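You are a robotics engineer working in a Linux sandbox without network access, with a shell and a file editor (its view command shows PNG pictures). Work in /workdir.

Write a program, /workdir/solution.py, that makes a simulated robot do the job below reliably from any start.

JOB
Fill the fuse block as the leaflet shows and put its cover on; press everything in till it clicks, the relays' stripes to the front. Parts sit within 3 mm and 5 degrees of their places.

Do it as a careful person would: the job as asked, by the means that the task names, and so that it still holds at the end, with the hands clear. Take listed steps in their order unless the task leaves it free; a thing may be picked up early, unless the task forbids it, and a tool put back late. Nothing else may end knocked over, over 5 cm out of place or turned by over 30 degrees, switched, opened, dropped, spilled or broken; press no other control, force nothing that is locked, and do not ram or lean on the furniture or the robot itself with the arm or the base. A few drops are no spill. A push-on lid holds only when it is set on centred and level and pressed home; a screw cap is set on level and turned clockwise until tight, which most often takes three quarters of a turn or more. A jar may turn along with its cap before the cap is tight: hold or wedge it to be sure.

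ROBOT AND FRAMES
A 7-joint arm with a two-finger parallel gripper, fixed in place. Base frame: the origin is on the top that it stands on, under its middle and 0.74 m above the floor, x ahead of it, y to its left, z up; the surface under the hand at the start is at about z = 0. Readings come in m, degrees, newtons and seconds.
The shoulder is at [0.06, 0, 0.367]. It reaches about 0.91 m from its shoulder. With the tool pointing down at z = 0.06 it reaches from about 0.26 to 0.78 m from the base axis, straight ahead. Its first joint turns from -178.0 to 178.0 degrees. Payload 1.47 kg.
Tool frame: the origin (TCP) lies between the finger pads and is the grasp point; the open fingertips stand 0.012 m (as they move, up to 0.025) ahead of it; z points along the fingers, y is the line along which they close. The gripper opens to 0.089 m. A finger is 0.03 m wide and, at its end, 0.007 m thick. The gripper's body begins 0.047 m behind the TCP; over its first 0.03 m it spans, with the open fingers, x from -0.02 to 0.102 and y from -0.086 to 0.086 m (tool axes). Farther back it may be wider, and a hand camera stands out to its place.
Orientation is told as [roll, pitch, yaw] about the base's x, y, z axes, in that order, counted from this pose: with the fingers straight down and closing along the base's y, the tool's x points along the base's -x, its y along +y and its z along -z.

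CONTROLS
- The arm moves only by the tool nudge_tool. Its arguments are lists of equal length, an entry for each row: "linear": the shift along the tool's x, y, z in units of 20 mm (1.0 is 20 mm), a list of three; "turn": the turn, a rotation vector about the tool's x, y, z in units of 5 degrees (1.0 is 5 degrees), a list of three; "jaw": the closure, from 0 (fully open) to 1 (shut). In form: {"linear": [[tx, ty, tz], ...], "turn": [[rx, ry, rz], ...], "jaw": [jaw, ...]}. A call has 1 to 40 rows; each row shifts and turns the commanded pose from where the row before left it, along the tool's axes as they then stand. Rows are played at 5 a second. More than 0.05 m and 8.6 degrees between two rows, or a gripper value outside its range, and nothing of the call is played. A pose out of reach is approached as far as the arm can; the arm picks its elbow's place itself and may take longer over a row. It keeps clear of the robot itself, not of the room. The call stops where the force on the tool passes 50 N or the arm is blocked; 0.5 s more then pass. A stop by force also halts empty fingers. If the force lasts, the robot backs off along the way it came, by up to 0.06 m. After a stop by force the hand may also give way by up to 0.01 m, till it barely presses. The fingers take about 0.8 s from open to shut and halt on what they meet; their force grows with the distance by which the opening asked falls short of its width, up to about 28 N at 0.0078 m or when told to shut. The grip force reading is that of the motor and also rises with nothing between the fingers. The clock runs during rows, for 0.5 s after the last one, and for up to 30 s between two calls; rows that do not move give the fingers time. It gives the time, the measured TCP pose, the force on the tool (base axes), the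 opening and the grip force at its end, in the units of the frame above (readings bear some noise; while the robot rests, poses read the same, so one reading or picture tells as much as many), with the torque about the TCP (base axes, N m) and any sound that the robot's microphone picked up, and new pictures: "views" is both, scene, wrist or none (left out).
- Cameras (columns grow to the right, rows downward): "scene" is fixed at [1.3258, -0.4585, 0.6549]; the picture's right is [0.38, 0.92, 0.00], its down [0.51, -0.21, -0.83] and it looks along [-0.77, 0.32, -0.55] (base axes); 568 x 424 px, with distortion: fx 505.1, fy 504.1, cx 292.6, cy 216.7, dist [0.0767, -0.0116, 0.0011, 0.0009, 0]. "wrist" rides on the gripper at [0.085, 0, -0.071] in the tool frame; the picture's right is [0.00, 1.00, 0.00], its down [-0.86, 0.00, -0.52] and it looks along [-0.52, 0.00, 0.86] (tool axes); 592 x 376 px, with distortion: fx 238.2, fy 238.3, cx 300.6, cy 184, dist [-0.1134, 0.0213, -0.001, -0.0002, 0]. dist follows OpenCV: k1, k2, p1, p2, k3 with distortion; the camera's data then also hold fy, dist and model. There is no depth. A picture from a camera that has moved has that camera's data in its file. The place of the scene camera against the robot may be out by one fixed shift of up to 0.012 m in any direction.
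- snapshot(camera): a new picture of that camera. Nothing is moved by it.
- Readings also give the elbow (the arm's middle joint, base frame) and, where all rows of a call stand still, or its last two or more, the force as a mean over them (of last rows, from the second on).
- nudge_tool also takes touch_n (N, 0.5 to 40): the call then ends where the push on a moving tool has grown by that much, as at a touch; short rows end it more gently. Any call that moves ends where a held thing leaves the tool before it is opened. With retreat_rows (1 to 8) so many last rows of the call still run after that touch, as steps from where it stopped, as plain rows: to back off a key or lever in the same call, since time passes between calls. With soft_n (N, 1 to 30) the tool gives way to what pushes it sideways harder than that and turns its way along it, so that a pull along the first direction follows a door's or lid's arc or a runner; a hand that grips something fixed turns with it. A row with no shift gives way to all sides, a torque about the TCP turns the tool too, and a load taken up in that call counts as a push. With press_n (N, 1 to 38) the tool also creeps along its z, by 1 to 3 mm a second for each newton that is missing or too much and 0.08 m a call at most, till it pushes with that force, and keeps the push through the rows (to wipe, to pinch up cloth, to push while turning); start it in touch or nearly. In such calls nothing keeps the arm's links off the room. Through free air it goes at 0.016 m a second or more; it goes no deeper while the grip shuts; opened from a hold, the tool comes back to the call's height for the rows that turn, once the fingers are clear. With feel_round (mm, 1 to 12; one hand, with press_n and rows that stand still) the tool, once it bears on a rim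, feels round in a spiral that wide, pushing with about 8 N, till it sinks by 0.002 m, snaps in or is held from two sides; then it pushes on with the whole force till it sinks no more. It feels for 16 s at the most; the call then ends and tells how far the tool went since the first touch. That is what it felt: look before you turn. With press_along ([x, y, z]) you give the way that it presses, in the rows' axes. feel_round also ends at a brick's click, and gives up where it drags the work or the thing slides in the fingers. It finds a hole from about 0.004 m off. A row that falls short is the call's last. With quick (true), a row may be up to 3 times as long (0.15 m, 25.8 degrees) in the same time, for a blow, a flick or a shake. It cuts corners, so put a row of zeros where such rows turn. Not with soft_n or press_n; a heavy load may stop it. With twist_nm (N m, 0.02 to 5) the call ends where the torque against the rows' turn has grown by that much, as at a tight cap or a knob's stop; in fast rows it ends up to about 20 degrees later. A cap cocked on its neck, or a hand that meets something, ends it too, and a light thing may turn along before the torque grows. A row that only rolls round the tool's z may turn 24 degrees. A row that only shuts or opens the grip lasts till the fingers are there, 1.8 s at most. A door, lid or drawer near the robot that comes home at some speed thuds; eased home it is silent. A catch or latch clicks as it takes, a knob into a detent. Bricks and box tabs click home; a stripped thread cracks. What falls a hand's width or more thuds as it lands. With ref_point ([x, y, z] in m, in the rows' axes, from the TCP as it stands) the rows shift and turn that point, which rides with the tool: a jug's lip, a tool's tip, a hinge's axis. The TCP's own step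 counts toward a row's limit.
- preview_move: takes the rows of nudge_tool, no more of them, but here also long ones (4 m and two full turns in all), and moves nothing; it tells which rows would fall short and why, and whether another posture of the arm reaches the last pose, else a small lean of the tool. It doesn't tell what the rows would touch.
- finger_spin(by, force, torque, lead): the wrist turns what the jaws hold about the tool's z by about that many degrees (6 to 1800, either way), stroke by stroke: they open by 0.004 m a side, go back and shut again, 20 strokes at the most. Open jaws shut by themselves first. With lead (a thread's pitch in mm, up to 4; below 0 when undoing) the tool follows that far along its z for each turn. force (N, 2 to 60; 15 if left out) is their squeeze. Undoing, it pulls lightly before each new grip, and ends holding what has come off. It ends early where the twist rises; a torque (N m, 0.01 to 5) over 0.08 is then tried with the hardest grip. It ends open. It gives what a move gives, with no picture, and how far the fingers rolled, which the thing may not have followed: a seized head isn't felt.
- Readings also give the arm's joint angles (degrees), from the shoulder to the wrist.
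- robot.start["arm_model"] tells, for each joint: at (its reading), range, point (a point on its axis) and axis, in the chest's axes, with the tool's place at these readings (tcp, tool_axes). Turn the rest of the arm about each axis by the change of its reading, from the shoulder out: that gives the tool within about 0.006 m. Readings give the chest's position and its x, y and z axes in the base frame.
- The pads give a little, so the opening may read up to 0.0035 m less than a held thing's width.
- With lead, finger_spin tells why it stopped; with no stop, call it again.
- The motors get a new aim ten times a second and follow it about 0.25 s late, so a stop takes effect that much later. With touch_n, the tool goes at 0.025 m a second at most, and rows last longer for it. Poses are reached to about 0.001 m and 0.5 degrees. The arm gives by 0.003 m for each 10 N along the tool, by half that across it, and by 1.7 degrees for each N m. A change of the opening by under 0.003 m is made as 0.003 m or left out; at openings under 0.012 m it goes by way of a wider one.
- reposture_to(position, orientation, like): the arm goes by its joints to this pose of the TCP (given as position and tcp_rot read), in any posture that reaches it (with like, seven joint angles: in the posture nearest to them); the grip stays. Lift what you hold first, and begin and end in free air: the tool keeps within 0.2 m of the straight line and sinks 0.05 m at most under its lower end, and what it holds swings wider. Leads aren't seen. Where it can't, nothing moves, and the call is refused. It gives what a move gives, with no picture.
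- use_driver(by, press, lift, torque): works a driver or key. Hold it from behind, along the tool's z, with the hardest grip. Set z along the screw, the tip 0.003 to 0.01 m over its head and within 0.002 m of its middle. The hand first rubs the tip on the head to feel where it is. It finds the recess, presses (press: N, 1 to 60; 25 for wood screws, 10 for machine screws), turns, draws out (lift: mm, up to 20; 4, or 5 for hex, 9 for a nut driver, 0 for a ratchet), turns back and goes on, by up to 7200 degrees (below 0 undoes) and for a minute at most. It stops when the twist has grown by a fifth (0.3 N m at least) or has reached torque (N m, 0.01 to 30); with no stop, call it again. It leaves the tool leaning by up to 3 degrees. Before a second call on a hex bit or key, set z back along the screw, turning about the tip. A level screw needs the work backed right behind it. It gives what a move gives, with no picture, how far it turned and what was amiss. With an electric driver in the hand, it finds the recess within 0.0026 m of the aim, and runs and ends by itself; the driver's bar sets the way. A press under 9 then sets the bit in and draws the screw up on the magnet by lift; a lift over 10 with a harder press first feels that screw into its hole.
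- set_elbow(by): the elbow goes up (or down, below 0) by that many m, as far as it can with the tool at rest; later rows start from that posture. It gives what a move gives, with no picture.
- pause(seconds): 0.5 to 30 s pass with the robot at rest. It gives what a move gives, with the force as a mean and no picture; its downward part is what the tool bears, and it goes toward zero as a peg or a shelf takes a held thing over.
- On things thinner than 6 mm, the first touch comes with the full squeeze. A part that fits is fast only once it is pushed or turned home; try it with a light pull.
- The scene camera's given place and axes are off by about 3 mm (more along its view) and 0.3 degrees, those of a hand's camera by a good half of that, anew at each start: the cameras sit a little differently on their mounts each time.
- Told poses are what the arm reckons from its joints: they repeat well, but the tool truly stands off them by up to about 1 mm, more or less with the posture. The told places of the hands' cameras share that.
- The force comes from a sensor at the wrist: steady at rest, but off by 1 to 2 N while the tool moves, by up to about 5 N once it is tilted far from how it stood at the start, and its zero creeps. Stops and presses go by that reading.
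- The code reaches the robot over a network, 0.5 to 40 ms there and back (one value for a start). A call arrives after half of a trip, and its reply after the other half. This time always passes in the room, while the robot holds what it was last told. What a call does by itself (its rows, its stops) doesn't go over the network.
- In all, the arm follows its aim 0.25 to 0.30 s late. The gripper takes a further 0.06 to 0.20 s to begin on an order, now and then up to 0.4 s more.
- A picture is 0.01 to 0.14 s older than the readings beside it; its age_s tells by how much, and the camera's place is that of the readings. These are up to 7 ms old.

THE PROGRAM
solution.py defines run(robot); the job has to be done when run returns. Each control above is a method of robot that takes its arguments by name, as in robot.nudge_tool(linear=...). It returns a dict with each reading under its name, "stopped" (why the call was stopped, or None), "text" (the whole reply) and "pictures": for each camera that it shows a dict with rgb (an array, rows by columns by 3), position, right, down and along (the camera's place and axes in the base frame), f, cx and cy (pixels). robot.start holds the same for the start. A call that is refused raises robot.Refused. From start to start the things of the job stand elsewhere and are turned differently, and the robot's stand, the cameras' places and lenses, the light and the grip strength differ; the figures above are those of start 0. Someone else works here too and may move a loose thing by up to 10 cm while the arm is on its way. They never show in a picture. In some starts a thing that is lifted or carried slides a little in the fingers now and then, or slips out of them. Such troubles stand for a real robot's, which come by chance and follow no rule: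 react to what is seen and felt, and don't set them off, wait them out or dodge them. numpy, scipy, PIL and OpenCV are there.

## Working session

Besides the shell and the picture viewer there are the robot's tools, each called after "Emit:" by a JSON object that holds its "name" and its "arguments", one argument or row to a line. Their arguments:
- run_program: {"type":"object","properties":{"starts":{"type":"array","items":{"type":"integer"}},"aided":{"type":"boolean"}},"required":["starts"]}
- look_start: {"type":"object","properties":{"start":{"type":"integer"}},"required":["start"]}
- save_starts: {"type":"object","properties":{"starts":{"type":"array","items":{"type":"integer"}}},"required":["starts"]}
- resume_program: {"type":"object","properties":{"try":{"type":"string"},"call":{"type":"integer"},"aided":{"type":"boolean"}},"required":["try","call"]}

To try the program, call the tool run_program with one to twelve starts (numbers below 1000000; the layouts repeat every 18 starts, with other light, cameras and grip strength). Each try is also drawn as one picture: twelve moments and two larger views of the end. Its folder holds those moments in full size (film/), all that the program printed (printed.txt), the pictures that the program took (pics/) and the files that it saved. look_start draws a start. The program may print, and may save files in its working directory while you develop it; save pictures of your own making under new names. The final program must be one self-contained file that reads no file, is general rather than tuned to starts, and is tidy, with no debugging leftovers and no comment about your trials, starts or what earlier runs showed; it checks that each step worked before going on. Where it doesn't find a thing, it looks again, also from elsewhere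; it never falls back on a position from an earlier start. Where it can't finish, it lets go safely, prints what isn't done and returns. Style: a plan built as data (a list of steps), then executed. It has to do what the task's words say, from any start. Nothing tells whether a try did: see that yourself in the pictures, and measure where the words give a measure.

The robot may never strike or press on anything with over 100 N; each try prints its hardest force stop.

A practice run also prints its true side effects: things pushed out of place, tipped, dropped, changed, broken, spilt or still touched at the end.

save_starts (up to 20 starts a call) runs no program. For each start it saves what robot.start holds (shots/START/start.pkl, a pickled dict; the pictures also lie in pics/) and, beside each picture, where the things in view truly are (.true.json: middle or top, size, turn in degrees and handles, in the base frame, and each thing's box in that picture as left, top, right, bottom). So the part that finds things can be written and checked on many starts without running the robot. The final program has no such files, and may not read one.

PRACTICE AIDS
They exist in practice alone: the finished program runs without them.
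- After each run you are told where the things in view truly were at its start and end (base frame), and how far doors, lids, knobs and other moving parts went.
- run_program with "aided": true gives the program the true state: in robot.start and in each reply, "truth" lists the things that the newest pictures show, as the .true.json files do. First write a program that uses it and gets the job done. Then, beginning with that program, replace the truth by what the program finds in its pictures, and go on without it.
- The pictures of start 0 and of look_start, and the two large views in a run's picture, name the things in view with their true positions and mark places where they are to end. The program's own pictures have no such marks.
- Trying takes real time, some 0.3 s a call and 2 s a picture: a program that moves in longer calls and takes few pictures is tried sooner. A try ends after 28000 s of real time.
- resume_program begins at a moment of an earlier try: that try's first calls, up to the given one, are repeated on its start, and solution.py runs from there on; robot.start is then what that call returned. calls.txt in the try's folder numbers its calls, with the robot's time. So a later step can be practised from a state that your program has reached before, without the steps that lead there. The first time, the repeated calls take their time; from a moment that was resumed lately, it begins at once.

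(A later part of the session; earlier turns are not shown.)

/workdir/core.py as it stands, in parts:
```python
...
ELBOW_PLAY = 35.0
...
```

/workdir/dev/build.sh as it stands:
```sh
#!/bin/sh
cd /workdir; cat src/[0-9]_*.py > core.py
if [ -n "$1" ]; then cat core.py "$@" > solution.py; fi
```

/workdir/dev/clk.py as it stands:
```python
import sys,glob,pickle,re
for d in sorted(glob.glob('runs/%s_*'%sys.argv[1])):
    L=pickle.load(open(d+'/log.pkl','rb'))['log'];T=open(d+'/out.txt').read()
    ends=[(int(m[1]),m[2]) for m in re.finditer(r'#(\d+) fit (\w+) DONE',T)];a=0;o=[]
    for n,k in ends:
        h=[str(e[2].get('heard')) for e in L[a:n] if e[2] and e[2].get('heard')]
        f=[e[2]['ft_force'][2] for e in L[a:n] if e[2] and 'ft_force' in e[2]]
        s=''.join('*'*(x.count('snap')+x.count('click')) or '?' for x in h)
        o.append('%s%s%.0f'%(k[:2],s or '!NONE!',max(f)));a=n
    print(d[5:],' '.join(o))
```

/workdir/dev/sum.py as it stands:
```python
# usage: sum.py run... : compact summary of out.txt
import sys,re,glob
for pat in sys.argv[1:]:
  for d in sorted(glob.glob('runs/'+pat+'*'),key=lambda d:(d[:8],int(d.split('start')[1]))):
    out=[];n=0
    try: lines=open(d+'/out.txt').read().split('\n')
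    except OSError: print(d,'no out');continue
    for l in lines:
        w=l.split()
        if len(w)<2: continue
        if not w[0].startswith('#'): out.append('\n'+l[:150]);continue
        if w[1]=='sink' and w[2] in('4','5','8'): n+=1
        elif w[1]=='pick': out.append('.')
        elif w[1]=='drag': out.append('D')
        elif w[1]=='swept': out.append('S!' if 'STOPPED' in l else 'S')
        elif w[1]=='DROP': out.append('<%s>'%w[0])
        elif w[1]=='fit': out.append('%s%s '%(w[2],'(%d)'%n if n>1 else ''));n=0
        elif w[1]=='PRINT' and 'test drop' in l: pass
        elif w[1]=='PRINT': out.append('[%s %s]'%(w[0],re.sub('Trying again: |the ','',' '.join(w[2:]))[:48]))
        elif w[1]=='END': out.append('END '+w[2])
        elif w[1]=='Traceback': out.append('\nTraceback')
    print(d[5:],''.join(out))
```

```bash
cd /workdir
python dev/sum.py 044; python dev/clk.py 044; grep -h "swing off\|REFUSED" runs/044*/out.txt | cut -c1-200 | head -30
```

```text
044_start88 .R1 .R2 .R3 ..F1 D..F2 ..F3 .F4 ..F5(4) .F6(6) .F7 ..F8 ..block END 1014.9
044_start89 .R1 .R2 .R3 .F1(3) ..F2 ..F3(2) ..F4(2) .F5 [#377 yellow fuse was not gripped.]..F6 ..F7 ..F8 .block END 975.9
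044_start95 ..R1 .R2 .R3 ..F1(4) .F2(2) ..F3 ..F4 [#387 arm found no way.]..F5 ..F6 ..F7 ..F8(5) [#642 clear cover is no longer where it was.].block END 1106.1
044_start199 ...R1 .R2 .R3 .F1 D..F2(3) ..F3 ..F4(3) .F5 .F6 .F7 ..F8 D.[#673 clear cover did not find its slots.].[#806 clear cover did not find its slots.].block(41) END 1464.8
044_start200 ..R1 ...R2 .R3 .F1 .F2 ..F3 ..F4 .F5 .F6 ..F7 ..F8 D..block END 1050.5
044_start202 ..R1 .R2 .R3 ..F1 ..F2 ..F3 .F4 .F5 .F6 .F7 ..F8 .block END 927.1
044_start204 ...R1 ...R2 .R3 ..F1 ..F2 ..F3(2) .F4(2) ..F5 .F6 ..F7 .F8 .block END 1050.7
044_start209 .R1 ...R2 .R3 ..F1 D..F2 ..F3 ..F4(3) ..F5 ..F6 .F7 ..F8 .[#597 arm was stopped: held thing left tool; commanded].block END 1090.0
044_start210 ..R1 .R2 .R3 .F1 ..F2 ..F3 ..F4 D..F5 .F6 ..F7 .F8 .block END 965.4
044_start212 .R1 ..R2 .R3 ..F1 ..F2 ..F3 ..F4 ..F5 .F6 ..F7 ..F8 D.block END 1003.0
044_start213 ..R1 .R2 .R3 ..F1 ..F2 D.[#280 arm was stopped: held thing left tool; commanded].F3 ..F4(3) ..F5 .F6 ..F7 .F8 .block END 1024.9
044_start215 .R1 .R2 .R3 .F1 ..F2 ..F3(4) ..F4(2) .F5 [#372 yellow fuse was not gripped.]..F6(3) ..F7(3) ..F8 .block END 988.2
044_start199 R1*15 R2*19 R3*20 F1*25 F2*22 F3*23 F4*29 F5*18 F6*26 F7*25 F8*21 bl*29
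044_start200 R1*30 R2*19 R3*29 F1*20 F2*32 F3*21 F4*19 F5*31 F6*18 F7*28 F8*27 bl*32
044_start202 R1*20 R2*16 R3*20 F1*28 F2*28 F3*32 F4*33 F5*20 F6*22 F7*28 F8*20 bl*16
044_start204 R1*20 R2*28 R3*14 F1*20 F2*21 F3*26 F4*18 F5*28 F6*23 F7*18 F8*29 bl*27
044_start209 R1*27 R2*31 R3*16 F1*32 F2*31 F3*30 F4*28 F5*29 F6*26 F7*18 F8*29 bl*22
044_start210 R1*22 R2*30 R3*18 F1*26 F2*28 F3*30 F4*27 F5*31 F6*23 F7*27 F8*23 bl*23
044_start212 R1*18 R2*28 R3*13 F1*27 F2*27 F3*32 F4*21 F5*28 F6*30 F7*27 F8*27 bl*15
044_start213 R1*32 R2*27 R3*28 F1*24 F2*28 F3*21 F4*22 F5*23 F6*24 F7*29 F8*30 bl*22
044_start215 R1*23 R2*30 R3*16 F1*28 F2*25 F3*22 F4*21 F5*29 F6*18 F7*26 F8*31 bl*22
044_start88 R1*20 R2*15 R3*22 F1*24 F2*26 F3*21 F4*29 F5*20 F6*24 F7*28 F8*26 bl*19
044_start89 R1*23 R2*26 R3*20 F1*28 F2*34 F3*20 F4*26 F5*29 F6*23 F7*18 F8*19 bl*22
044_start95 R1*29 R2*21 R3*21 F1*26 F2*28 F3*31 F4*32 F5*28 F6*20 F7*25 F8*28 bl*24
#228 REFUSED reposture_to it found no way there; nothing moved
#293 REFUSED reposture_to it found no way there; nothing moved
#224 REFUSED reposture_to it found no way there; nothing moved
#225 REFUSED reposture_to it found no way there; nothing moved
#285 REFUSED reposture_to it found no way there; nothing moved
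#340 REFUSED reposture_to it found no way there; nothing moved
#380 REFUSED reposture_to it found no way there; nothing moved
#363 REFUSED reposture_to it found no way there; nothing moved
#438 REFUSED reposture_to it found no way there; nothing moved
#218 REFUSED reposture_to it found no way there; nothing moved
#272 REFUSED reposture_to it found no way there; nothing moved
#369 REFUSED reposture_to it found no way there; nothing moved
#370 REFUSED reposture_to it found no way there; nothing moved
#374 REFUSED reposture_to it found no way there; nothing moved
#375 REFUSED reposture_to it found no way there; nothing moved
#378 REFUSED reposture_to it found no way there; nothing moved
#473 REFUSED reposture_to it found no way there; nothing moved
#529 REFUSED reposture_to it found no way there; nothing moved
#597 swing off 52.21392695206916 the held thing left the tool; the commanded pose is now the measured one [ 41.6 -15.3  -5.8 157.7  12.4  49.8  32.3] [-10.6, -13.0, 8.7, 167.1, 5.8, 39.9, 5.6]
#156 REFUSED reposture_to it found no way there; nothing moved
#211 REFUSED reposture_to it found no way there; nothing moved
#267 REFUSED reposture_to it found no way there; nothing moved
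#324 REFUSED reposture_to it found no way there; nothing moved
#393 REFUSED reposture_to it found no way there; nothing moved
#432 REFUSED reposture_to it found no way there; nothing moved
#433 REFUSED reposture_to it found no way there; nothing moved
#490 REFUSED reposture_to it found no way there; nothing moved
#532 REFUSED reposture_to it found no way there; nothing moved
#66 REFUSED reposture_to it found no way there; nothing moved
#169 REFUSED reposture_to it found no way there; nothing moved
```

```bash
cd /workdir && ls && wc -l src/*.py && cat dev/build.sh
```

```text
core.py
dev
good_021.py
good_034.py
good_036.py
old_042.py
pics
runs
shots
solution.py
src
start0
v
   154 src/1_geometry.py
   241 src/2_models.py
   458 src/3_planner.py
    89 src/4_arm.py
   289 src/5_picture.py
   387 src/6_parts.py
   181 src/7_worker.py
   358 src/8_handling.py
  2157 total
#!/bin/sh
cd /workdir; cat src/[0-9]_*.py > core.py
if [ -n "$1" ]; then cat core.py "$@" > solution.py; fi
```

```bash
cd /workdir && cat src/8_handling.py
```

```text
# ---------------------------------------------------------------- handling

STANDS_AT = 6.7


def likeliest_shift(kind, misses):
    """Where the slots are most likely to be met, as a shift in the part's frame, given where they were missed."""
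    shifts = grid(np.arange(-4, 4.1, 0.4), np.arange(-7.2, 7.3, 0.4))
    cases = ((7, kind.sags[0], (0.9, 0.8)), (1.5, kind.sags[1], (0.9, 0.8)), (1.5, 0, (1.5, 3.5)))
    belief = sum(share * np.exp(-0.5 * (((shifts - (0, y)) / doubt) ** 2).sum(1)) / np.prod(doubt)
                 for share, y, doubt in cases)
    for miss in misses:
        belief[(np.abs(shifts - miss[:2]) < kind.play).all(1)] *= 0.1
    return np.r_[shifts[((np.abs(shifts[:, None] - shifts) < kind.play).all(2) @ belief).argmax()], 0]


def as_gripped(kind, planned, tool, width):
    """The grasp once the fingers have centred the part, or None where their opening does not fit it.

    tool is the tool's pose in the part's frame before they shut. They may have gone past its pins.
    """
    across = planned.tool[:3, 1]
    span = min((planned.width, 2 * kind.half @ np.abs(across)), key=lambda span: abs(span - width))
    if abs(span - width) > 3.5:
        return None
    middle = planned.tool[:3, 3] + Z * (planned.width - span) / 2
    axes = Rotation.align_vectors([across], [tool[:3, 1]])[0].as_matrix() @ tool[:3, :3]
    return Grasp(frame(tool[:3, 3] + across * (across @ (middle - tool[:3, 3])), axes), span, planned.cost)


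class Worker(Looker):
    """Picks, turns, plugs and presses the parts."""

    def __init__(self, robot):
        super().__init__(robot)
        self.near, self.doubted, self.shunned, self.strokes = None, None, [], []

    def approach(self, reach, short):
        """Goes to a reach's pose, but for the last few millimetres."""
        self.travel(reach.joints)
        if apart(self.arm.aim, reach.hover) > 3:
            self.arm.move(reach.hover)
        way = reach.hover[:3, 3] - reach.pose[:3, 3]
        if self.arm.move(moved(reach.pose, way / np.linalg.norm(way) * short), step=4, touch=6):
            self.arm.move(reach.hover)
            raise Trouble('the hand met something on its way down')

    def held_pose(self):
        return self.arm.pose @ inverse(self.grasp.tool)

    def holding(self):
        return self.arm.width > self.grasp.width - 4

    def check_grip(self):
        if not self.holding():
            raise Trouble(f'the {self.held.name} slipped out of the fingers')

    def pick(self, part, transfer):
        """Takes a part. A last look may call that off, unless the part was found in this place after such a look."""
        reach, pose = transfer.pick, part.pose
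        self.shunned.append(transfer.grasp)
        self.arm.grip(reach.opening)
        self.approach(reach, 0)
        picture = self.arm.picture()
        colour_masks(picture, self.world)
        if part.kind is not COVER and not part.leaning and rest_of(pose) == 'lying':
            pose = refine([picture], part.colour, pose, (0.8, 0.8, 0, 0, 0, 1.5), pins=part.kind is FUSE)[1]
        if apart(pose, part.pose) > 3 or not still_there(picture, part.colour, pose):
            pose = part.pose
            if self.doubted is None or apart(self.doubted, pose) > 4:
                self.doubted, self.shunned = pose, []
                self.arm.move(reach.hover)
                raise Trouble(f'the {part.name} is no longer where it was')
        self.arm.grip(0)
        grasp = as_gripped(part.kind, transfer.grasp, inverse(pose) @ self.arm.pose, self.arm.width)
        if grasp is None:
            self.arm.grip(reach.opening)
            self.arm.move(reach.hover)
            raise Trouble(f'the {part.name} was not gripped')
        self.held, self.grasp = part, grasp
        self.arm.move(reach.hover, step=12)
        self.check_grip()
        self.shunned = []

    def bring_over(self, transfer, goal, height):
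        """Carries the part to a goal, lowers it to a height over that, and tells whether it got down so far."""
        self.travel(transfer.put.joints)
        self.check_grip()
        self.arm.move(moved(transfer.goal @ self.grasp.tool, transfer.put.hover[:3, 3] - transfer.put.pose[:3, 3]))
        touched = self.arm.move(moved(goal, Z * height) @ self.grasp.tool, step=4, touch=5)
        self.check_grip()
        return not touched

    def let_go(self, hover, spare):
        part = self.held
        part.pose, part.range, part.sightings, part.leaning = self.held_pose(), np.inf, 2, False
        self.arm.grip(self.grasp.width + spare)
        self.held, self.near = None, part.place
        self.arm.shift(Z * (hover[2, 3] - self.arm.aim[2, 3]), step=12)

    def set_down(self, transfer):
        part = self.held
        if self.bring_over(transfer, transfer.goal, 15):
            self.arm.shift(-Z * 25, step=1.5, touch=2.5)
        self.let_go(transfer.put.hover, 10)
        part.pose = transfer.goal

    def set_down_here(self):
        hover = self.arm.aim
        self.arm.shift(-Z * hover[2, 3], step=4, touch=2.5)
        self.let_go(hover, 10)

    def sink(self, seat, force):
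        """Lowers the part toward a seat till it bears that force, and tells how far over the seat it then is."""
        self.arm.shift(-Z * (self.held_pose()[2, 3] - seat[2, 3] + 2), step=1, touch=force)
        self.check_grip()
        return self.held_pose()[2, 3] - seat[2, 3]

    def goes_in(self, seat, misses):
        """Pushes the part down, and tells whether it is in its slots.

        There it gives way to a harder push, and gets lower than a slip off the socket's collar would take it.
        """
        kind, clicks = self.held.kind, self.arm.clicks
        first = height = self.sink(seat, 4)
        if height > STANDS_AT:
            height = self.sink(seat, 14)
        if STANDS_AT < height < max(first, kind.entry) - 1.2 and self.arm.clicks == clicks:
            height = self.sink(seat, 20)
        missed_at = np.median([miss[2] for miss in misses] or [kind.entry])
        gave_way = height < min(first - 1.6, max(kind.entry - 2.2, missed_at - 5))
        return self.arm.clicks > clicks or height < kind.entry - kind.bite or gave_way

    def plug_in(self, transfer, seat):
        """Feels for the slots round the seat, pushes the part in till it stands by itself, and lets go."""
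        part, misses = self.held, []
        above = part.kind.entry + 10
        if not self.bring_over(transfer, seat, above):
            raise Trouble(f'the {part.name} met something on its way down')
        for _ in range(20):
            start = moved(seat @ frame(likeliest_shift(part.kind, misses)), Z * above) @ self.grasp.tool
            self.arm.move(start)
            self.arm.settle(start)
            if self.goes_in(seat, misses):
                self.let_go(transfer.put.hover, 5)
                return
            misses.append((inverse(seat) @ self.held_pose())[:3, 3])
            above = max(part.kind.entry, misses[-1][2]) + 5
            self.arm.shift(Z * (above - misses[-1][2]))
        raise Trouble(f'the {part.name} did not find its slots')

    def drag(self, part, plan):
        """Slides a part along the table with the shut fingertips."""
        reach, way = plan
        self.arm.grip(0)
        self.approach(reach, 9)
        if self.arm.shift(-Z * 18, step=1.5, touch=3):
            self.arm.wipe(way, 5)
            part.pose, part.range = moved(part.pose, (self.arm.pose[:3, 3] - reach.pose[:3, 3]) * (1, 1, 0)), np.inf
        self.arm.shift(reach.hover[:3, 3] - reach.pose[:3, 3], step=12)
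        self.near = part.place

    def press_home(self, part, seat, clicks):
        """Presses on the part with the shut fingertips till it clicks, and tells whether it then feels seated."""
        top = apply(seat, Z * part.kind.half[2])
        reach = next(Planner(self.world, part).touches(top, (0, 15, 30), self.arm.joints), None)
        if reach is None:
            raise Trouble(f'the {part.name} cannot be pressed')
        self.arm.grip(0)
        self.approach(reach, 15)
        rest, outward = self.arm.force, rot(2, heading_of(top - SHOULDER)) @ X
        pressed = self.arm.shift(-Z * 18, step=2, touch=3)
        for _ in range(40):
            load, height = self.arm.force - rest, self.arm.pose[2, 3] - reach.pose[2, 3]
            if not pressed or load[2] > 46.5 or height < -2 or self.arm.clicks > clicks and height < 2.4:
                break
            step = 2.0 if load[2] < 33 else 0.7
            self.arm.shift(-Z * step - outward * step / 3 + load * (1, 1, 0) / 6)
        self.arm.move(moved(reach.pose, Z * 4))
        touched = self.arm.shift(-Z * 7, step=1, touch=2.5)
        height = self.arm.pose[2, 3] - reach.pose[2, 3]
        self.arm.move(reach.hover, step=12)
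        return touched and abs(height) < 3 and (self.arm.clicks > clicks or load[2] > 40 and height < 0.8)

    def stands_in(self, part, seat):
        """Whether the part is seen standing in its socket."""
        picture = self.arm.picture()
        for options in ({'slants': (15, 30, 0)}, {'slants': (35, 45)}, None):
            if picture:
                colour_masks(picture, self.world)
                poses = varied(seat, grid((0,), (0,), np.arange(0, 10, 0.5), (0,), (0,), (0,)))
                pose = poses[evidence([picture], part.colour, poses, pins=False).argmax()]
                if convincing(picture, part.colour, pose):
                    part.pose = pose
                    return True
            picture = options and self.view(seat[:3, 3], 260 if part.kind is COVER else 170, **options)
        return False

    def recover(self):
        """Gets the hand empty and into free air."""
        part = self.held
        low = carry(self.arm.pose, hand_balls(self.arm.width))[:, 2].min()
        self.arm.shift(Z * max(0.0, CARRY_Z + (40 if part else 0) - low), step=12)
        if part and self.holding():
            transfer = Planner(self.world, part).lay_down(self.grasp)
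            if transfer:
                self.set_down(transfer)
            else:
                self.set_down_here()
        elif part:
            self.world.parts.remove(part)
            self.held, self.near = None, self.arm.pose[:3, 3] * (1, 1, 0)

    def find_stray(self, colour, target):
        """Points on a part round a place that cannot be gripped as it lies, seen from straight above; or None."""
        points = None
        for distance in (260, 200):
            picture = self.look_at(target, distance)
            known = colour not in HUES and any(part.colour == colour and not part.seated for part in self.world.parts)
            swept = [place for place, _ in self.strokes]
            points = stray_patch(self.world, picture, colour, swept) if picture and not known else None
            if points is None:
                break
            target = points.mean(0)
        return points

    def sweep(self, points):
        """Pushes what lies at the points over, or toward open table, and tells whether there was a way to do it."""
        tried = [way for place, way in self.strokes if np.linalg.norm(points.mean(0) - place) < 12]
        plan = Planner(self.world).stroke(points, tried)
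        if plan:
            reach, way = plan
            self.strokes.append((points.mean(0), way))
            self.arm.grip(0)
            self.approach(reach, 0)
            if self.arm.shift(way, step=2, touch=9):
                self.arm.shift(-3 * way / np.linalg.norm(way))
            self.near = self.arm.pose[:3, 3] * (1, 1, 0)
            self.arm.shift(reach.hover[:3, 3] - reach.pose[:3, 3], step=12)
        return plan is not None

    def free_stray(self, colour):
        """Pushes a part that has fallen on the block, or into a corner, to where it lies flat on the table."""
        for target in (self.near * (1, 1, 0), self.on_bench(0, 0, DECK_Z)):
            for _ in range(5):
                points = self.find_stray(colour, target)
                if points is None or not self.sweep(points):
                    break
                target = self.near

    def find_again(self, colour):
        """Finds a part after something went wrong, when it may lie anyhow."""
        self.recover()
        if KIND_OF[colour] is COVER:
            return self.find_leaning_cover(self.near) or self.find(colour, self.near)
        part = None if colour in HUES else self.find(colour, self.near)
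        if part is None:
            self.free_stray(colour)
        return part or self.find(colour, self.near)

    def put_aside(self, transfer):
        """Puts the held part where it is to be gripped anew."""
        self.world.blocked.append(transfer.goal)
        if self.held.kind is FUSE and rest_of(transfer.goal) == 'standing':
            self.plug_in(transfer, transfer.goal)
        else:
            self.set_down(transfer)
        self.world.blocked.pop()

    def seat(self, transfer, clicks):
        """Plugs the held part in and presses it home. clicks: how many were heard before it was picked."""
        part, seat = self.held, moved(transfer.goal, -Z * 5)
        self.plug_in(transfer, seat)
        for _ in range(4):
            if not self.stands_in(part, seat):
                break
            try:
                if self.press_home(part, seat, clicks):
                    part.pose, part.seated = seat, True
                    return
            except Trouble as trouble:
                print(f'Trying again: {trouble}.')
                self.recover()
        self.world.parts.remove(part)
        raise Trouble(f'the {part.name} is not seated')

    def advance(self, socket, part, margin):
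        """Makes the next move with the part for a socket, and tells whether that has seated it."""
        self.near, clicks = part.place, self.arm.clicks
        if part.upended:
            self.world.parts.remove(part)
            if not self.sweep(part.kind.body.at(part.pose).shell(5)):
                raise Trouble(f'the {part.name} cannot be tipped over')
            return False
        planner = Planner(self.world, part, margin, self.shunned)
        transfer = planner.route(socket)
        if transfer is None:
            too_wary = (self.world.barred or self.world.blocked) and planner.can_pick(part.pose)
            plan, self.shunned = None if too_wary else planner.drag(self.arm.joints), []
            if plan is None:
                self.world.forget_round(part)
                raise Trouble(f'the {part.name} cannot be got at')
            self.drag(part, plan)
            return False
        self.pick(part, transfer)
        if transfer.final:
            self.seat(transfer, clicks)
        else:
            self.put_aside(transfer)
        return part.seated

    def fit(self, socket):
        """Finds the part for a socket, turns it as needed, plugs it in and presses it home."""
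        colour = self.layout.get(socket, 'clear')
        self.near, self.shunned, self.strokes = self.world.seats(socket)[0][:3, 3], [], []
        troubled, troubles, searches = False, 0, 0
        for _ in range(30):
            try:
                part = self.find_again(colour) if troubled else self.find(colour, self.near)
                troubled = False
                if part is None:
                    searches += 1
                    raise (Trouble if searches < 4 else Lost)(f'no loose {colour} {socket.kind.name} was found')
                if self.advance(socket, part, 2.0 + troubles % 3):
                    return
            except Trouble as trouble:
                print(f'Trying again: {trouble}.')
                troubled, troubles = True, troubles + 1
        raise Lost('it took too many tries')

    def withdraw(self):
        """Ends with the hand empty and well over the table."""
        for _ in range(3):
            try:
                self.recover()
                if self.world.bench is not None:
                    self.view(self.on_bench(0, -120), 380)
                return
            except Trouble as trouble:
                print(f'Trying again: {trouble}.')
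        if self.held:
            self.set_down_here()


def run(robot):
    worker = Worker(robot)
    plan = [('find the block', worker.find_block, ()),
            ('read the leaflet', worker.read_leaflet, ()),
            ('look over the parts', worker.survey, ()),
            *((f'fit the {socket.kind.name} in {socket.name}', worker.fit, (socket,)) for socket in SOCKETS),
            ('put the cover on', worker.fit, (COVER_SEAT,))]
    for done, (_, step, arguments) in enumerate(plan):
        try:
            step(*arguments)
        except (Trouble, Lost) as trouble:
            print(f'Stopped: {trouble}. Not done: {", ".join(name for name, _, _ in plan[done:])}.')
            break
    worker.withdraw()
```

```bash
cd /workdir && grep -n "Trying\|snap\|click" runs/044_start199/out.txt | tail -20; sed -n '/#59[0-9]/,$p' runs/044_start199/out.txt | cut -c1-220 | head -150
```

```text
190:#673 PRINT Trying again: the clear cover did not find its slots.
246:#806 PRINT Trying again: the clear cover did not find its slots.
#593 sink 4 [ 0.2  2.6 11.7]
#594 sink 14 8.1
#595 sink 20 8.1
#599 sink 4 [ 3.8 -1.2  9.7]
#600 sink 14 7.1
#601 sink 20 7.1
#604 sink 4 [ 1.2 -0.2  8.4]
#605 sink 14 7.2
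#606 sink 20 7.0
#609 sink 4 [ 1.3 -0.1  8.8]
#610 sink 14 7.2
#611 sink 20 7.0
#614 sink 4 [ 1.1 -0.   8.4]
#615 sink 14 7.2
#616 sink 20 7.0
#619 sink 4 [ 1.2 -0.   8.3]
#620 sink 14 7.3
#624 sink 4 [ 1.2 -0.3  8.6]
#625 sink 14 7.1
#626 sink 20 6.8
#630 sink 4 [-1.6 -0.2  8.1]
#631 sink 14 7.2
#635 sink 4 [ 2.9 -0.6  9.2]
#636 sink 14 7.2
#637 sink 20 7.0
#641 sink 4 [ 1.7 -0.1  9.2]
#642 sink 14 7.1
#643 sink 20 6.8
#646 sink 4 [ 1.4 -0.2  8.8]
#647 sink 14 7.0
#648 sink 20 6.8
#652 sink 4 [ 1.6 -0.1  8.8]
#653 sink 14 7.0
#654 sink 20 6.8
#658 sink 4 [ 2.6 -0.   9. ]
#659 sink 14 6.8
#660 sink 20 6.6
#664 sink 4 [ 3.  -0.2  8.9]
#665 sink 14 6.9
#666 sink 20 6.6
#670 sink 4 [ 2.3 -0.3  8.8]
#671 sink 14 6.8
#672 sink 20 6.6
#673 PRINT Trying again: the clear cover did not find its slots.
#678   down True z 56.6 F [0.1 0.  0.9]
#689 find_leaning_cover None
#691 inspect True clear standing [ -79.6 -259.4   50.5] err 
#695   there True clar 0.55 share -1.00
#697 pick w14/14.1 lean -0 final True goal standing d [0.  0.2 0.3]
#703 sink 4 [-0.4  0.2  7.2]
#704 sink 14 7.2
#708 sink 4 [ 0.5 -0.6  7.6]
#709 sink 14 7.1
#713 sink 4 [0.7 0.2 8.2]
#714 sink 14 7.3
#718 sink 4 [-0.6  0.1  7.2]
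#719 sink 14 7.2
#723 sink 4 [-0.6 -2.2 11.7]
#724 sink 14 7.6
#725 sink 20 7.3
#729 sink 4 [-0.8  2.6 12.3]
#730 sink 14 8.2
#731 sink 20 7.9
#735 sink 4 [ 0.4 -0.7  9.4]
#736 sink 14 7.3
#737 sink 20 7.2
#741 sink 4 [ 1.1 -1.9 10.3]
#742 sink 14 7.4
#743 sink 20 7.0
#747 sink 4 [-0.8  3.1 12.3]
#748 sink 14 7.9
#749 sink 20 7.8
#753 sink 4 [-0.4 -1.2  8.4]
#754 sink 14 7.2
#757 sink 4 [-0.  -5.4 12.9]
#758 sink 14 7.9
#759 sink 20 7.1
#763 sink 4 [-0.2 -4.5 12.5]
#764 sink 14 7.8
#765 sink 20 6.8
#769 sink 4 [-1.1 -3.6 12.4]
#770 sink 14 7.4
#771 sink 20 6.7
#774 sink 4 [-1.2 -3.6 13. ]
#775 sink 14 7.2
#776 sink 20 6.3
#780 sink 4 [-0.6 -2.9  8.9]
#781 sink 14 7.8
#784 sink 4 [ 0.3 -0.8  8.1]
#785 sink 14 6.3
#789 sink 4 [ 0.7  6.  14. ]
#790 sink 14 11.7
#791 sink 20 9.1
#795 sink 4 [-0.8  3.6  9.7]
#796 sink 14 8.9
#800 sink 4 [1.3 2.  9.3]
#801 sink 14 9.0
#804 sink 4 [ 1.2 -1.3 11.3]
#805 sink 14 6.2
#806 PRINT Trying again: the clear cover did not find its slots.
#811   down True z 56.9 F [-0.1  0.2  0.1]
#822 find_leaning_cover None
#824 inspect True clear standing [ -80.  -259.2   50.5] err 
#828   there True clar 0.59 share -1.00
#830 pick w14/14.1 lean -0 final True goal standing d [ 0.   0.3 -0.1]
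#837 sink 4 [-0.2  0.   1.2]
#840 stands_in True
#853   press 80.8/2 80.8/5 80.7/10 80.6/14 80.6/18 80.5/22 80.5/27 79.6/29* 79.7/2
#854 fit block DONE t=1460
#858 END 1464.8
```

```bash
cd /workdir && cat src/2_models.py; cat src/4_arm.py
```

```text
# ---------------------------------------------------------------- the things of the job

@dataclass(eq=False)
class Kind:
    """A part in its own frame: the origin is in the piece that is gripped, and z points up when it is seated.

    entry: how far it stands over its seat when it rests beside its slots; bite: how far it has to sink from there
    to stand by itself; play: how far off it still goes in; sags: how far toward -y its pins mostly stand in the
    grip, and how far when it has given way there; turns: the ways round in which it may be seated.
    """
    name: str
    body: Box
    below: Box
    seat_z: float
    entry: float
    bite: float
    play: tuple
    sags: tuple
    turns: tuple

    @property
    def half(self):
        return np.array(self.body.half)

    def boxes(self, pose):
        return [self.body.at(pose), self.below.at(pose)]

    def resting_z(self, axes):
        return -min(box.corners()[:, 2].min() for box in self.boxes(frame(axes=axes)))


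FUSE = Kind('fuse', slab((-14.6, 14.6), (-4.45, 4.45), (-10.8, 10.8)),
            slab((-12.3, 12.3), (-0.5, 0.5), (-23.5, -10.8)), 38.8, 12.7, 4.3, (1.7, 1.0), (-0.4, 2.2), (0, 180))
RELAY = Kind('relay', slab((-14, 14), (-14, 14), (-12.5, 12.5)),
             slab((-9, 9), (-11, 9), (-23.5, -12.5)), 40.5, 11.0, 3.5, (1.0, 1.0), (0, 0), (0,))
COVER = Kind('cover', slab((-7, 7), (-21, 21), (-9.5, 9.5)),
             slab((-88, 88), (-62, 62), (-50.5, -9.5)), 70.7, 8.0, 2.0, (1.5, 1.5), (0, 0), (0, 180))
KIND_OF = {'red': FUSE, 'orange': FUSE, 'yellow': FUSE, 'green': FUSE, 'blue': FUSE,
           'purple': RELAY, 'grey': RELAY, 'black': RELAY, 'clear': COVER}
STANDING, LYING, INVERTED, ON_EDGE = np.eye(3), rot(0, 90), rot(0, 180), rot(1, 90)
USUAL_RESTS = {FUSE: [LYING], RELAY: [LYING, STANDING, INVERTED], COVER: [STANDING]}


@dataclass(frozen=True)
class Socket:
    name: str
    kind: Kind
    x: float
    y: float


RELAY_SOCKETS = [Socket(f'R{i + 1}', RELAY, 54 * (i - 1), 36) for i in range(3)]
FUSE_SOCKETS = [Socket(f'F{i + 1}', FUSE, 40 * (i % 4 - 1.5), -6 - 36 * (i // 4)) for i in range(8)]
SOCKETS = RELAY_SOCKETS + FUSE_SOCKETS
COVER_SEAT = Socket('block', COVER, 0, 0)

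HOLDER_Z, DECK_Z, COLLAR_Z, STRAY_Z = 18.0, 28.0, 32.0, 45.0
BLOCK = [slab((-91, 91), (-65.5, 65.5), (0, 18)), slab((-84, 84), (-58, 58), (0, DECK_Z))]
TABS = slab((-110, 110), (-10, 10), (0, 7))
COLLARS = ([slab((-78, 78), (y - 7.6, y + 7.6), (0, COLLAR_Z)) for y in (-6, -42)]
           + [slab((-71.5, 71.5), (18.7, 53.3), (0, COLLAR_Z))])
FUSE_HOLDER = slab((-262, -158), (-58, 118), (0, HOLDER_Z))
RELAY_HOLDER = slab((151, 199), (-65, 125), (0, HOLDER_Z))
HOLDER_SLOTS = [(x, y) for y in (-66, -22, 22, 66) for x in (26, -26)]
RELAY_RACK = [(175, -32), (175, 30), (175, 92)]
FIXTURES = BLOCK + COLLARS + [TABS, FUSE_HOLDER, RELAY_HOLDER]
WALL = slab((-1500, 1500), (415, 600), (0, 1500))
WORK_TOP = slab((-560, 640), (-385, 380), (-1, 0))

SHEET_PLANE = frame(axes=rot(0, 60))
SHEET = slab((-210, 210), (6, 306), (-2, 0))
SHEET_PROP = slab((-210, 210), (45, 197), (0, 70))
LEAFLET_ROOM = slab((-260, 360), (140, 420), (0, 270))

TABLE = slab((-2000, 2000), (-2000, 2000), (-200, 0))
STAND = [slab((-135, 137), (-128, 215), (74, 100), 10), post(0, 0, (-10, 10), 90),
         post(60, 0, (130, 300), 66), post(-105, 175, (0, 1200), 28)]


@dataclass(eq=False)
class Part:
    """A loose part. range is the distance from which its pose was measured."""
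    colour: str
    pose: np.ndarray
    range: float = np.inf
    sightings: int = 1
    leaning: bool = False
    seated: bool = False

    @property
    def kind(self):
        return KIND_OF[self.colour]

    @property
    def name(self):
        return f'{self.colour} {self.kind.name}'

    @property
    def place(self):
        return self.pose[:3, 3]

    @property
    def upended(self):
        """Whether it is a fuse that stands on its head or on its edge."""
        return self.kind is FUSE and (self.pose[2, 2] < -0.7 or abs(self.pose[2, 0]) > 0.7)

    def flat_pose(self):
        """Its pose once it has come to rest on the bare table."""
        up = self.pose[2, :3]
        side = np.sign(up) * (np.abs(up) == np.abs(up).max())
        axes = self.pose[:3, :3] @ Rotation.align_vectors([up], [side])[0].as_matrix()
        return frame((*self.place[:2], self.kind.resting_z(axes)), axes)

    def boxes(self):
        return self.kind.boxes(self.pose)

    def shell(self):
        return balls_of(np.vstack([box.shell(9) for box in self.boxes()]))


def rest_of(pose):
    """How a part rests. The frame of a lying part is always chosen with y up."""
    return 'standing' if pose[2, 2] > 0.7 else 'inverted' if pose[2, 2] < -0.7 else 'lying'


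@dataclass
class World:
    """What is known about the table. barred are postures, and blocked are places, that proved to be of no use."""
    bench: np.ndarray = None
    holder: np.ndarray = None
    leaflet: np.ndarray = None
    white: np.ndarray = None
    parts: list = field(default_factory=list)
    barred: list = field(default_factory=list)
    blocked: list = field(default_factory=list)

    def fixtures(self):
        return [] if self.bench is None else [box.at(self.bench) for box in FIXTURES]

    def furniture(self):
        if self.bench is None:
            return STAND + [slab((-2000, 2000), (-2000, 2000), (0, 270))]
        if self.leaflet is None:
            return STAND + [WALL.at(self.bench), LEAFLET_ROOM.at(self.bench)]
        sheet = Box(self.leaflet @ SHEET_PLANE @ SHEET.pose, SHEET.half, 4.0)
        return STAND + [WALL.at(self.bench), sheet, SHEET_PROP.at(self.leaflet)]

    def boxes(self, without=None):
        loose = [box for part in self.parts if part is not without for box in part.boxes()]
        return self.furniture() + self.fixtures() + loose

    def forget_round(self, part):
        """Drops what is known of a part's surroundings, so that they are looked at afresh."""
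        self.barred, self.blocked = [], []
        self.parts = [other for other in self.parts
                      if other is part or other.seated or other.kind is COVER or apart(other.pose, part.pose) > 70]

    def seats(self, socket):
        return [self.bench @ level(socket.x, socket.y, socket.kind.seat_z, turn) for turn in socket.kind.turns]


# ---------------------------------------------------------------- the robot's shape and joints

FULL_OPENING = 89.0
SHOULDER = np.array([60.0, 0.0, 367.0])
LINKS = np.array([[0, 0, 0], [0, 0, 0], [52.5, 0, 293], [-77.5, 0, 342.5], [0, 0, 0], [-76, 0, 97], [0, 0, 150]])
JOINT_LOW = np.array([-172, -112, -170, 33, -168, -88, -163.0])
JOINT_HIGH = np.array([125, 114, 170, 174, 168, 168, 163.0])
FLIP = np.array([-1.0, -1.0, 1.0])
PALM = np.array([[0, 22, -95, 42], [0, -22, -95, 42], [0, 0, -135, 48], [0, 24, -68, 26], [0, -24, -68, 26],
                 [-35, 15, -107, 30], [-35, -15, -107, 30], [90.7, 0, -80, 23], [62, 0, -105, 20]], float)


def tip_z(opening):
    """How far the fingertips stand ahead of the TCP."""
    return np.sqrt(55.0 ** 2 - (opening / 2 - 9) ** 2) - 29.5


def hand_balls(opening):
    blade = np.vstack([grid(np.linspace(-15, 15, 7), (0,), (0, -7, -15, -24, -33)),
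                       grid(np.linspace(-15, 15, 7), (1,), (0, -3, -6, -9, -12, -15, -19, -24, -29, -34))])
    blade[:, 1] *= 7 - 0.45 * blade[:, 2]
    finger = np.vstack([balls_of(blade), balls_of(grid((-8, 8), (12,), (-46,)), 15),
                        balls_of(grid((-8, 8), (25,), (-61,)), 17)])
    finger += (0, opening / 2, tip_z(opening), 0)
    return np.vstack([finger, finger * (1, -1, 1, 1), PALM])


def forward(joints):
    """Axes and origins of the seven links, and the tool's pose."""
    axes, place, links = np.eye(3), SHOULDER, []
    for i, angle in enumerate(joints):
        axes = axes @ rot(2 - i % 2, angle)
        links.append((axes, place))
        place = place + axes @ LINKS[i]
    return links, frame(place, axes * FLIP)


def arm_balls(links):
    """Balls round the upper arm and forearm, and balls round the wrist."""
    (upper, shoulder), (fore, elbow), (wrist_axes, wrist) = links[2], links[3], links[5]
    limb = [shoulder + upper @ p for p in ((0, 0, 150), (0, 0, 220), LINKS[2])]
    limb += [elbow + fore @ p for p in ((-60, 0, 70), (-77.5, 0, 150), (-77.5, 0, 230))]
    joint = [wrist, wrist + wrist_axes @ (-76, 0, 10), wrist + wrist_axes @ (-76, 0, 60)]
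    return balls_of(limb, 72), np.column_stack([joint, (76, 56, 48)])


def postures(pose):
    """The sets of joint angles that reach a pose with the arm facing it, sampled along the last joint."""
    a, b = LINKS[2], LINKS[3]
    q7 = np.arange(JOINT_LOW[6], JOINT_HIGH[6], 2.0)
    axes6 = (pose[:3, :3] * FLIP) @ rot(2, -q7)
    back = SHOULDER - (pose[:3, 3] - LINKS[6, 2] * pose[:3, 2] - axes6 @ LINKS[5])
    bend = ((back ** 2).sum(1) - a @ a - b @ b) / (2 * np.linalg.norm(a) * np.linalg.norm(b))
    found = []
    with np.errstate(invalid='ignore'):
        q4 = np.degrees(np.arctan2(a[0], a[2]) - np.arctan2(b[0], b[2]) + np.arccos(bend))
        in4, in6 = -(rot(1, -q4) @ a + b), np.einsum('nji,nj->ni', axes6, back)
        spread = np.arccos(in4[:, 2] / np.hypot(in6[:, 0], in6[:, 2]))
        for wrist_side in (1, -1):
            q6 = np.degrees(wrist_side * spread - np.arctan2(in6[:, 0], in6[:, 2]))
            in5 = np.einsum('nij,nj->ni', rot(1, q6), in6)
            q5 = np.degrees(np.arctan2(0, in4[:, 0]) - np.arctan2(in5[:, 1], in5[:, 0]))
            axes3 = axes6 @ rot(1, -q6) @ rot(2, -q5) @ rot(1, -q4)
            for side in (1, -1):
                q1 = np.degrees(np.arctan2(side * axes3[:, 1, 2], side * axes3[:, 0, 2]))
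                q2 = np.degrees(side * np.arccos(axes3[:, 2, 2]))
                q3 = np.degrees(np.arctan2(side * axes3[:, 2, 1], -side * axes3[:, 2, 0]))
                found.append(np.column_stack([q1, q2, q3, q4, q5, q6, q7]))
        joints = (np.vstack(found) + 180) % 360 - 180
        facing = np.cos(np.radians(joints[:, 0] - heading_of(pose[:3, 3] - 150 * pose[:3, 2] - SHOULDER))) > 0
        return joints[facing & ((joints >= JOINT_LOW) & (joints <= JOINT_HIGH)).all(1)]


def awkwardness(joints):
    """Low for an elbow that is up and joints that are far from their limits."""
    room = np.minimum(joints - JOINT_LOW, JOINT_HIGH - joints)
    return ((joints[..., 2] / 45) ** 2 + 0.25 * (joints[..., 4] / 60) ** 2 + 0.4 * (joints[..., 5] < 0)
            + (np.maximum(0, 1 - room / 12) ** 2).sum(-1))


# ---------------------------------------------------------------- the robot's controls

def camera_pose(shot):
    left, _, right = np.linalg.svd(np.column_stack([shot['right'], shot['down'], shot['along']]))
    return frame(np.array(shot['position']) * 1000, left @ right)


class Arm:
    """The robot's calls in millimetres and poses. aim is the commanded pose, pose the measured one."""

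    def __init__(self, robot):
        self.robot, self.opening, self.clicks = robot, FULL_OPENING, 0
        self.read(robot.start)
        self.aim = self.pose
        self.told_mount = inverse(self.pose) @ camera_pose(robot.start['pictures']['wrist'])
        self.mount = self.told_mount

    def read(self, reply):
        axes = Rotation.from_euler('xyz', reply['tcp_rot'], degrees=True).as_matrix() @ FINGERS_DOWN
        self.pose = frame(np.array(reply['position']) * 1000, axes)
        self.joints = np.array(reply['joint angles'])
        self.force = np.array(reply['ft_force'])
        self.width = reply['gripper_width'] * 1000
        self.stopped = reply.get('stopped')
        self.clicks += any(word in str(reply.get('heard')) for word in ('snap', 'click'))

    def rows(self, linear, turn, **options):
        jaw = [float(np.clip(1 - self.opening / FULL_OPENING, 0, 1))] * len(linear)
        try:
            self.read(self.robot.nudge_tool(linear=(np.array(linear) / 20).tolist(), turn=(np.array(turn) / 5).tolist(),
                                            jaw=jaw, **options))
        except self.robot.Refused as refusal:
            raise Trouble(f'a move was refused: {refusal}') from refusal

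    def move(self, target, step=20.0, touch=None):
        """Goes straight to a pose, with touch (N) only as far as a contact, and tells whether it stopped short."""
        shift, turn = target[:3, 3] - self.aim[:3, 3], turn_between(self.aim, target)
        count = int(max(np.ceil(max(np.linalg.norm(shift) / step, np.linalg.norm(turn) / 6)), 1))
        if count > 39:
            halfway = moved(nudged(self.aim, np.r_[0, 0, 0, turn / 2]), shift / 2)
            return self.move(halfway, step, touch) or self.move(target, step, touch)
        linear = [shift @ nudged(self.aim, np.r_[0, 0, 0, turn * i / count])[:3, :3] / count for i in range(count)]
        options = {'touch_n': touch} if touch else {}
        self.rows(linear + [np.zeros(3)], [turn / count] * count + [np.zeros(3)], **options)
        short = bool(self.stopped) or apart(self.pose, target) > 3.5 + np.linalg.norm(self.force) / 2
        self.aim = frame(self.pose[:3, 3], target[:3, :3]) if short else target
        return short

    def shift(self, by, **options):
        return self.move(moved(self.aim, by), **options)

    def wipe(self, by, force):
        """Goes slowly sideways while it presses down with a force."""
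        count, axes = int(np.clip(np.linalg.norm(by) / 3, 1, 37)), self.aim[:3, :3]
        linear = [np.zeros(3)] * 2 + [by @ axes / count] * count + [np.zeros(3)]
        self.rows(linear, np.zeros((len(linear), 3)), press_n=force, press_along=(-Z @ axes).tolist())
        self.aim = frame(self.pose[:3, 3], axes)

    def settle(self, target):
        """Takes out what the arm falls short of a pose sideways."""
        error = (target[:3, 3] - self.pose[:3, 3]) * (1, 1, 0)
        if 0.45 < np.linalg.norm(error) < 4:
            self.shift(error)

    def swing(self, joints):
        """Goes by the joints to a posture, and tells whether it got there."""
        target = forward(joints)[1]
        angles = Rotation.from_matrix(target[:3, :3] @ FINGERS_DOWN).as_euler('xyz', degrees=True)
        try:
            self.read(self.robot.reposture_to(position=(target[:3, 3] / 1000).tolist(), orientation=angles.tolist(),
                                              like=joints.tolist()))
        except self.robot.Refused:
            return False
        arrived = not self.stopped and apart(self.pose, target) < 5
        self.aim = target if arrived else self.pose
        return arrived

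    def grip(self, opening):
        """Drives the fingers to an opening; 0 squeezes."""
        if opening != self.opening:
            self.opening = opening
            self.rows(np.zeros((2, 3)), np.zeros((2, 3)))

    def picture(self):
        shot = self.robot.snapshot(camera='wrist')['pictures']['wrist']
        tool = frame(self.pose[:3, 3], camera_pose(shot)[:3, :3] @ self.told_mount[:3, :3].T)
        return Picture(shot, tool @ self.mount, tool, self.width)
```

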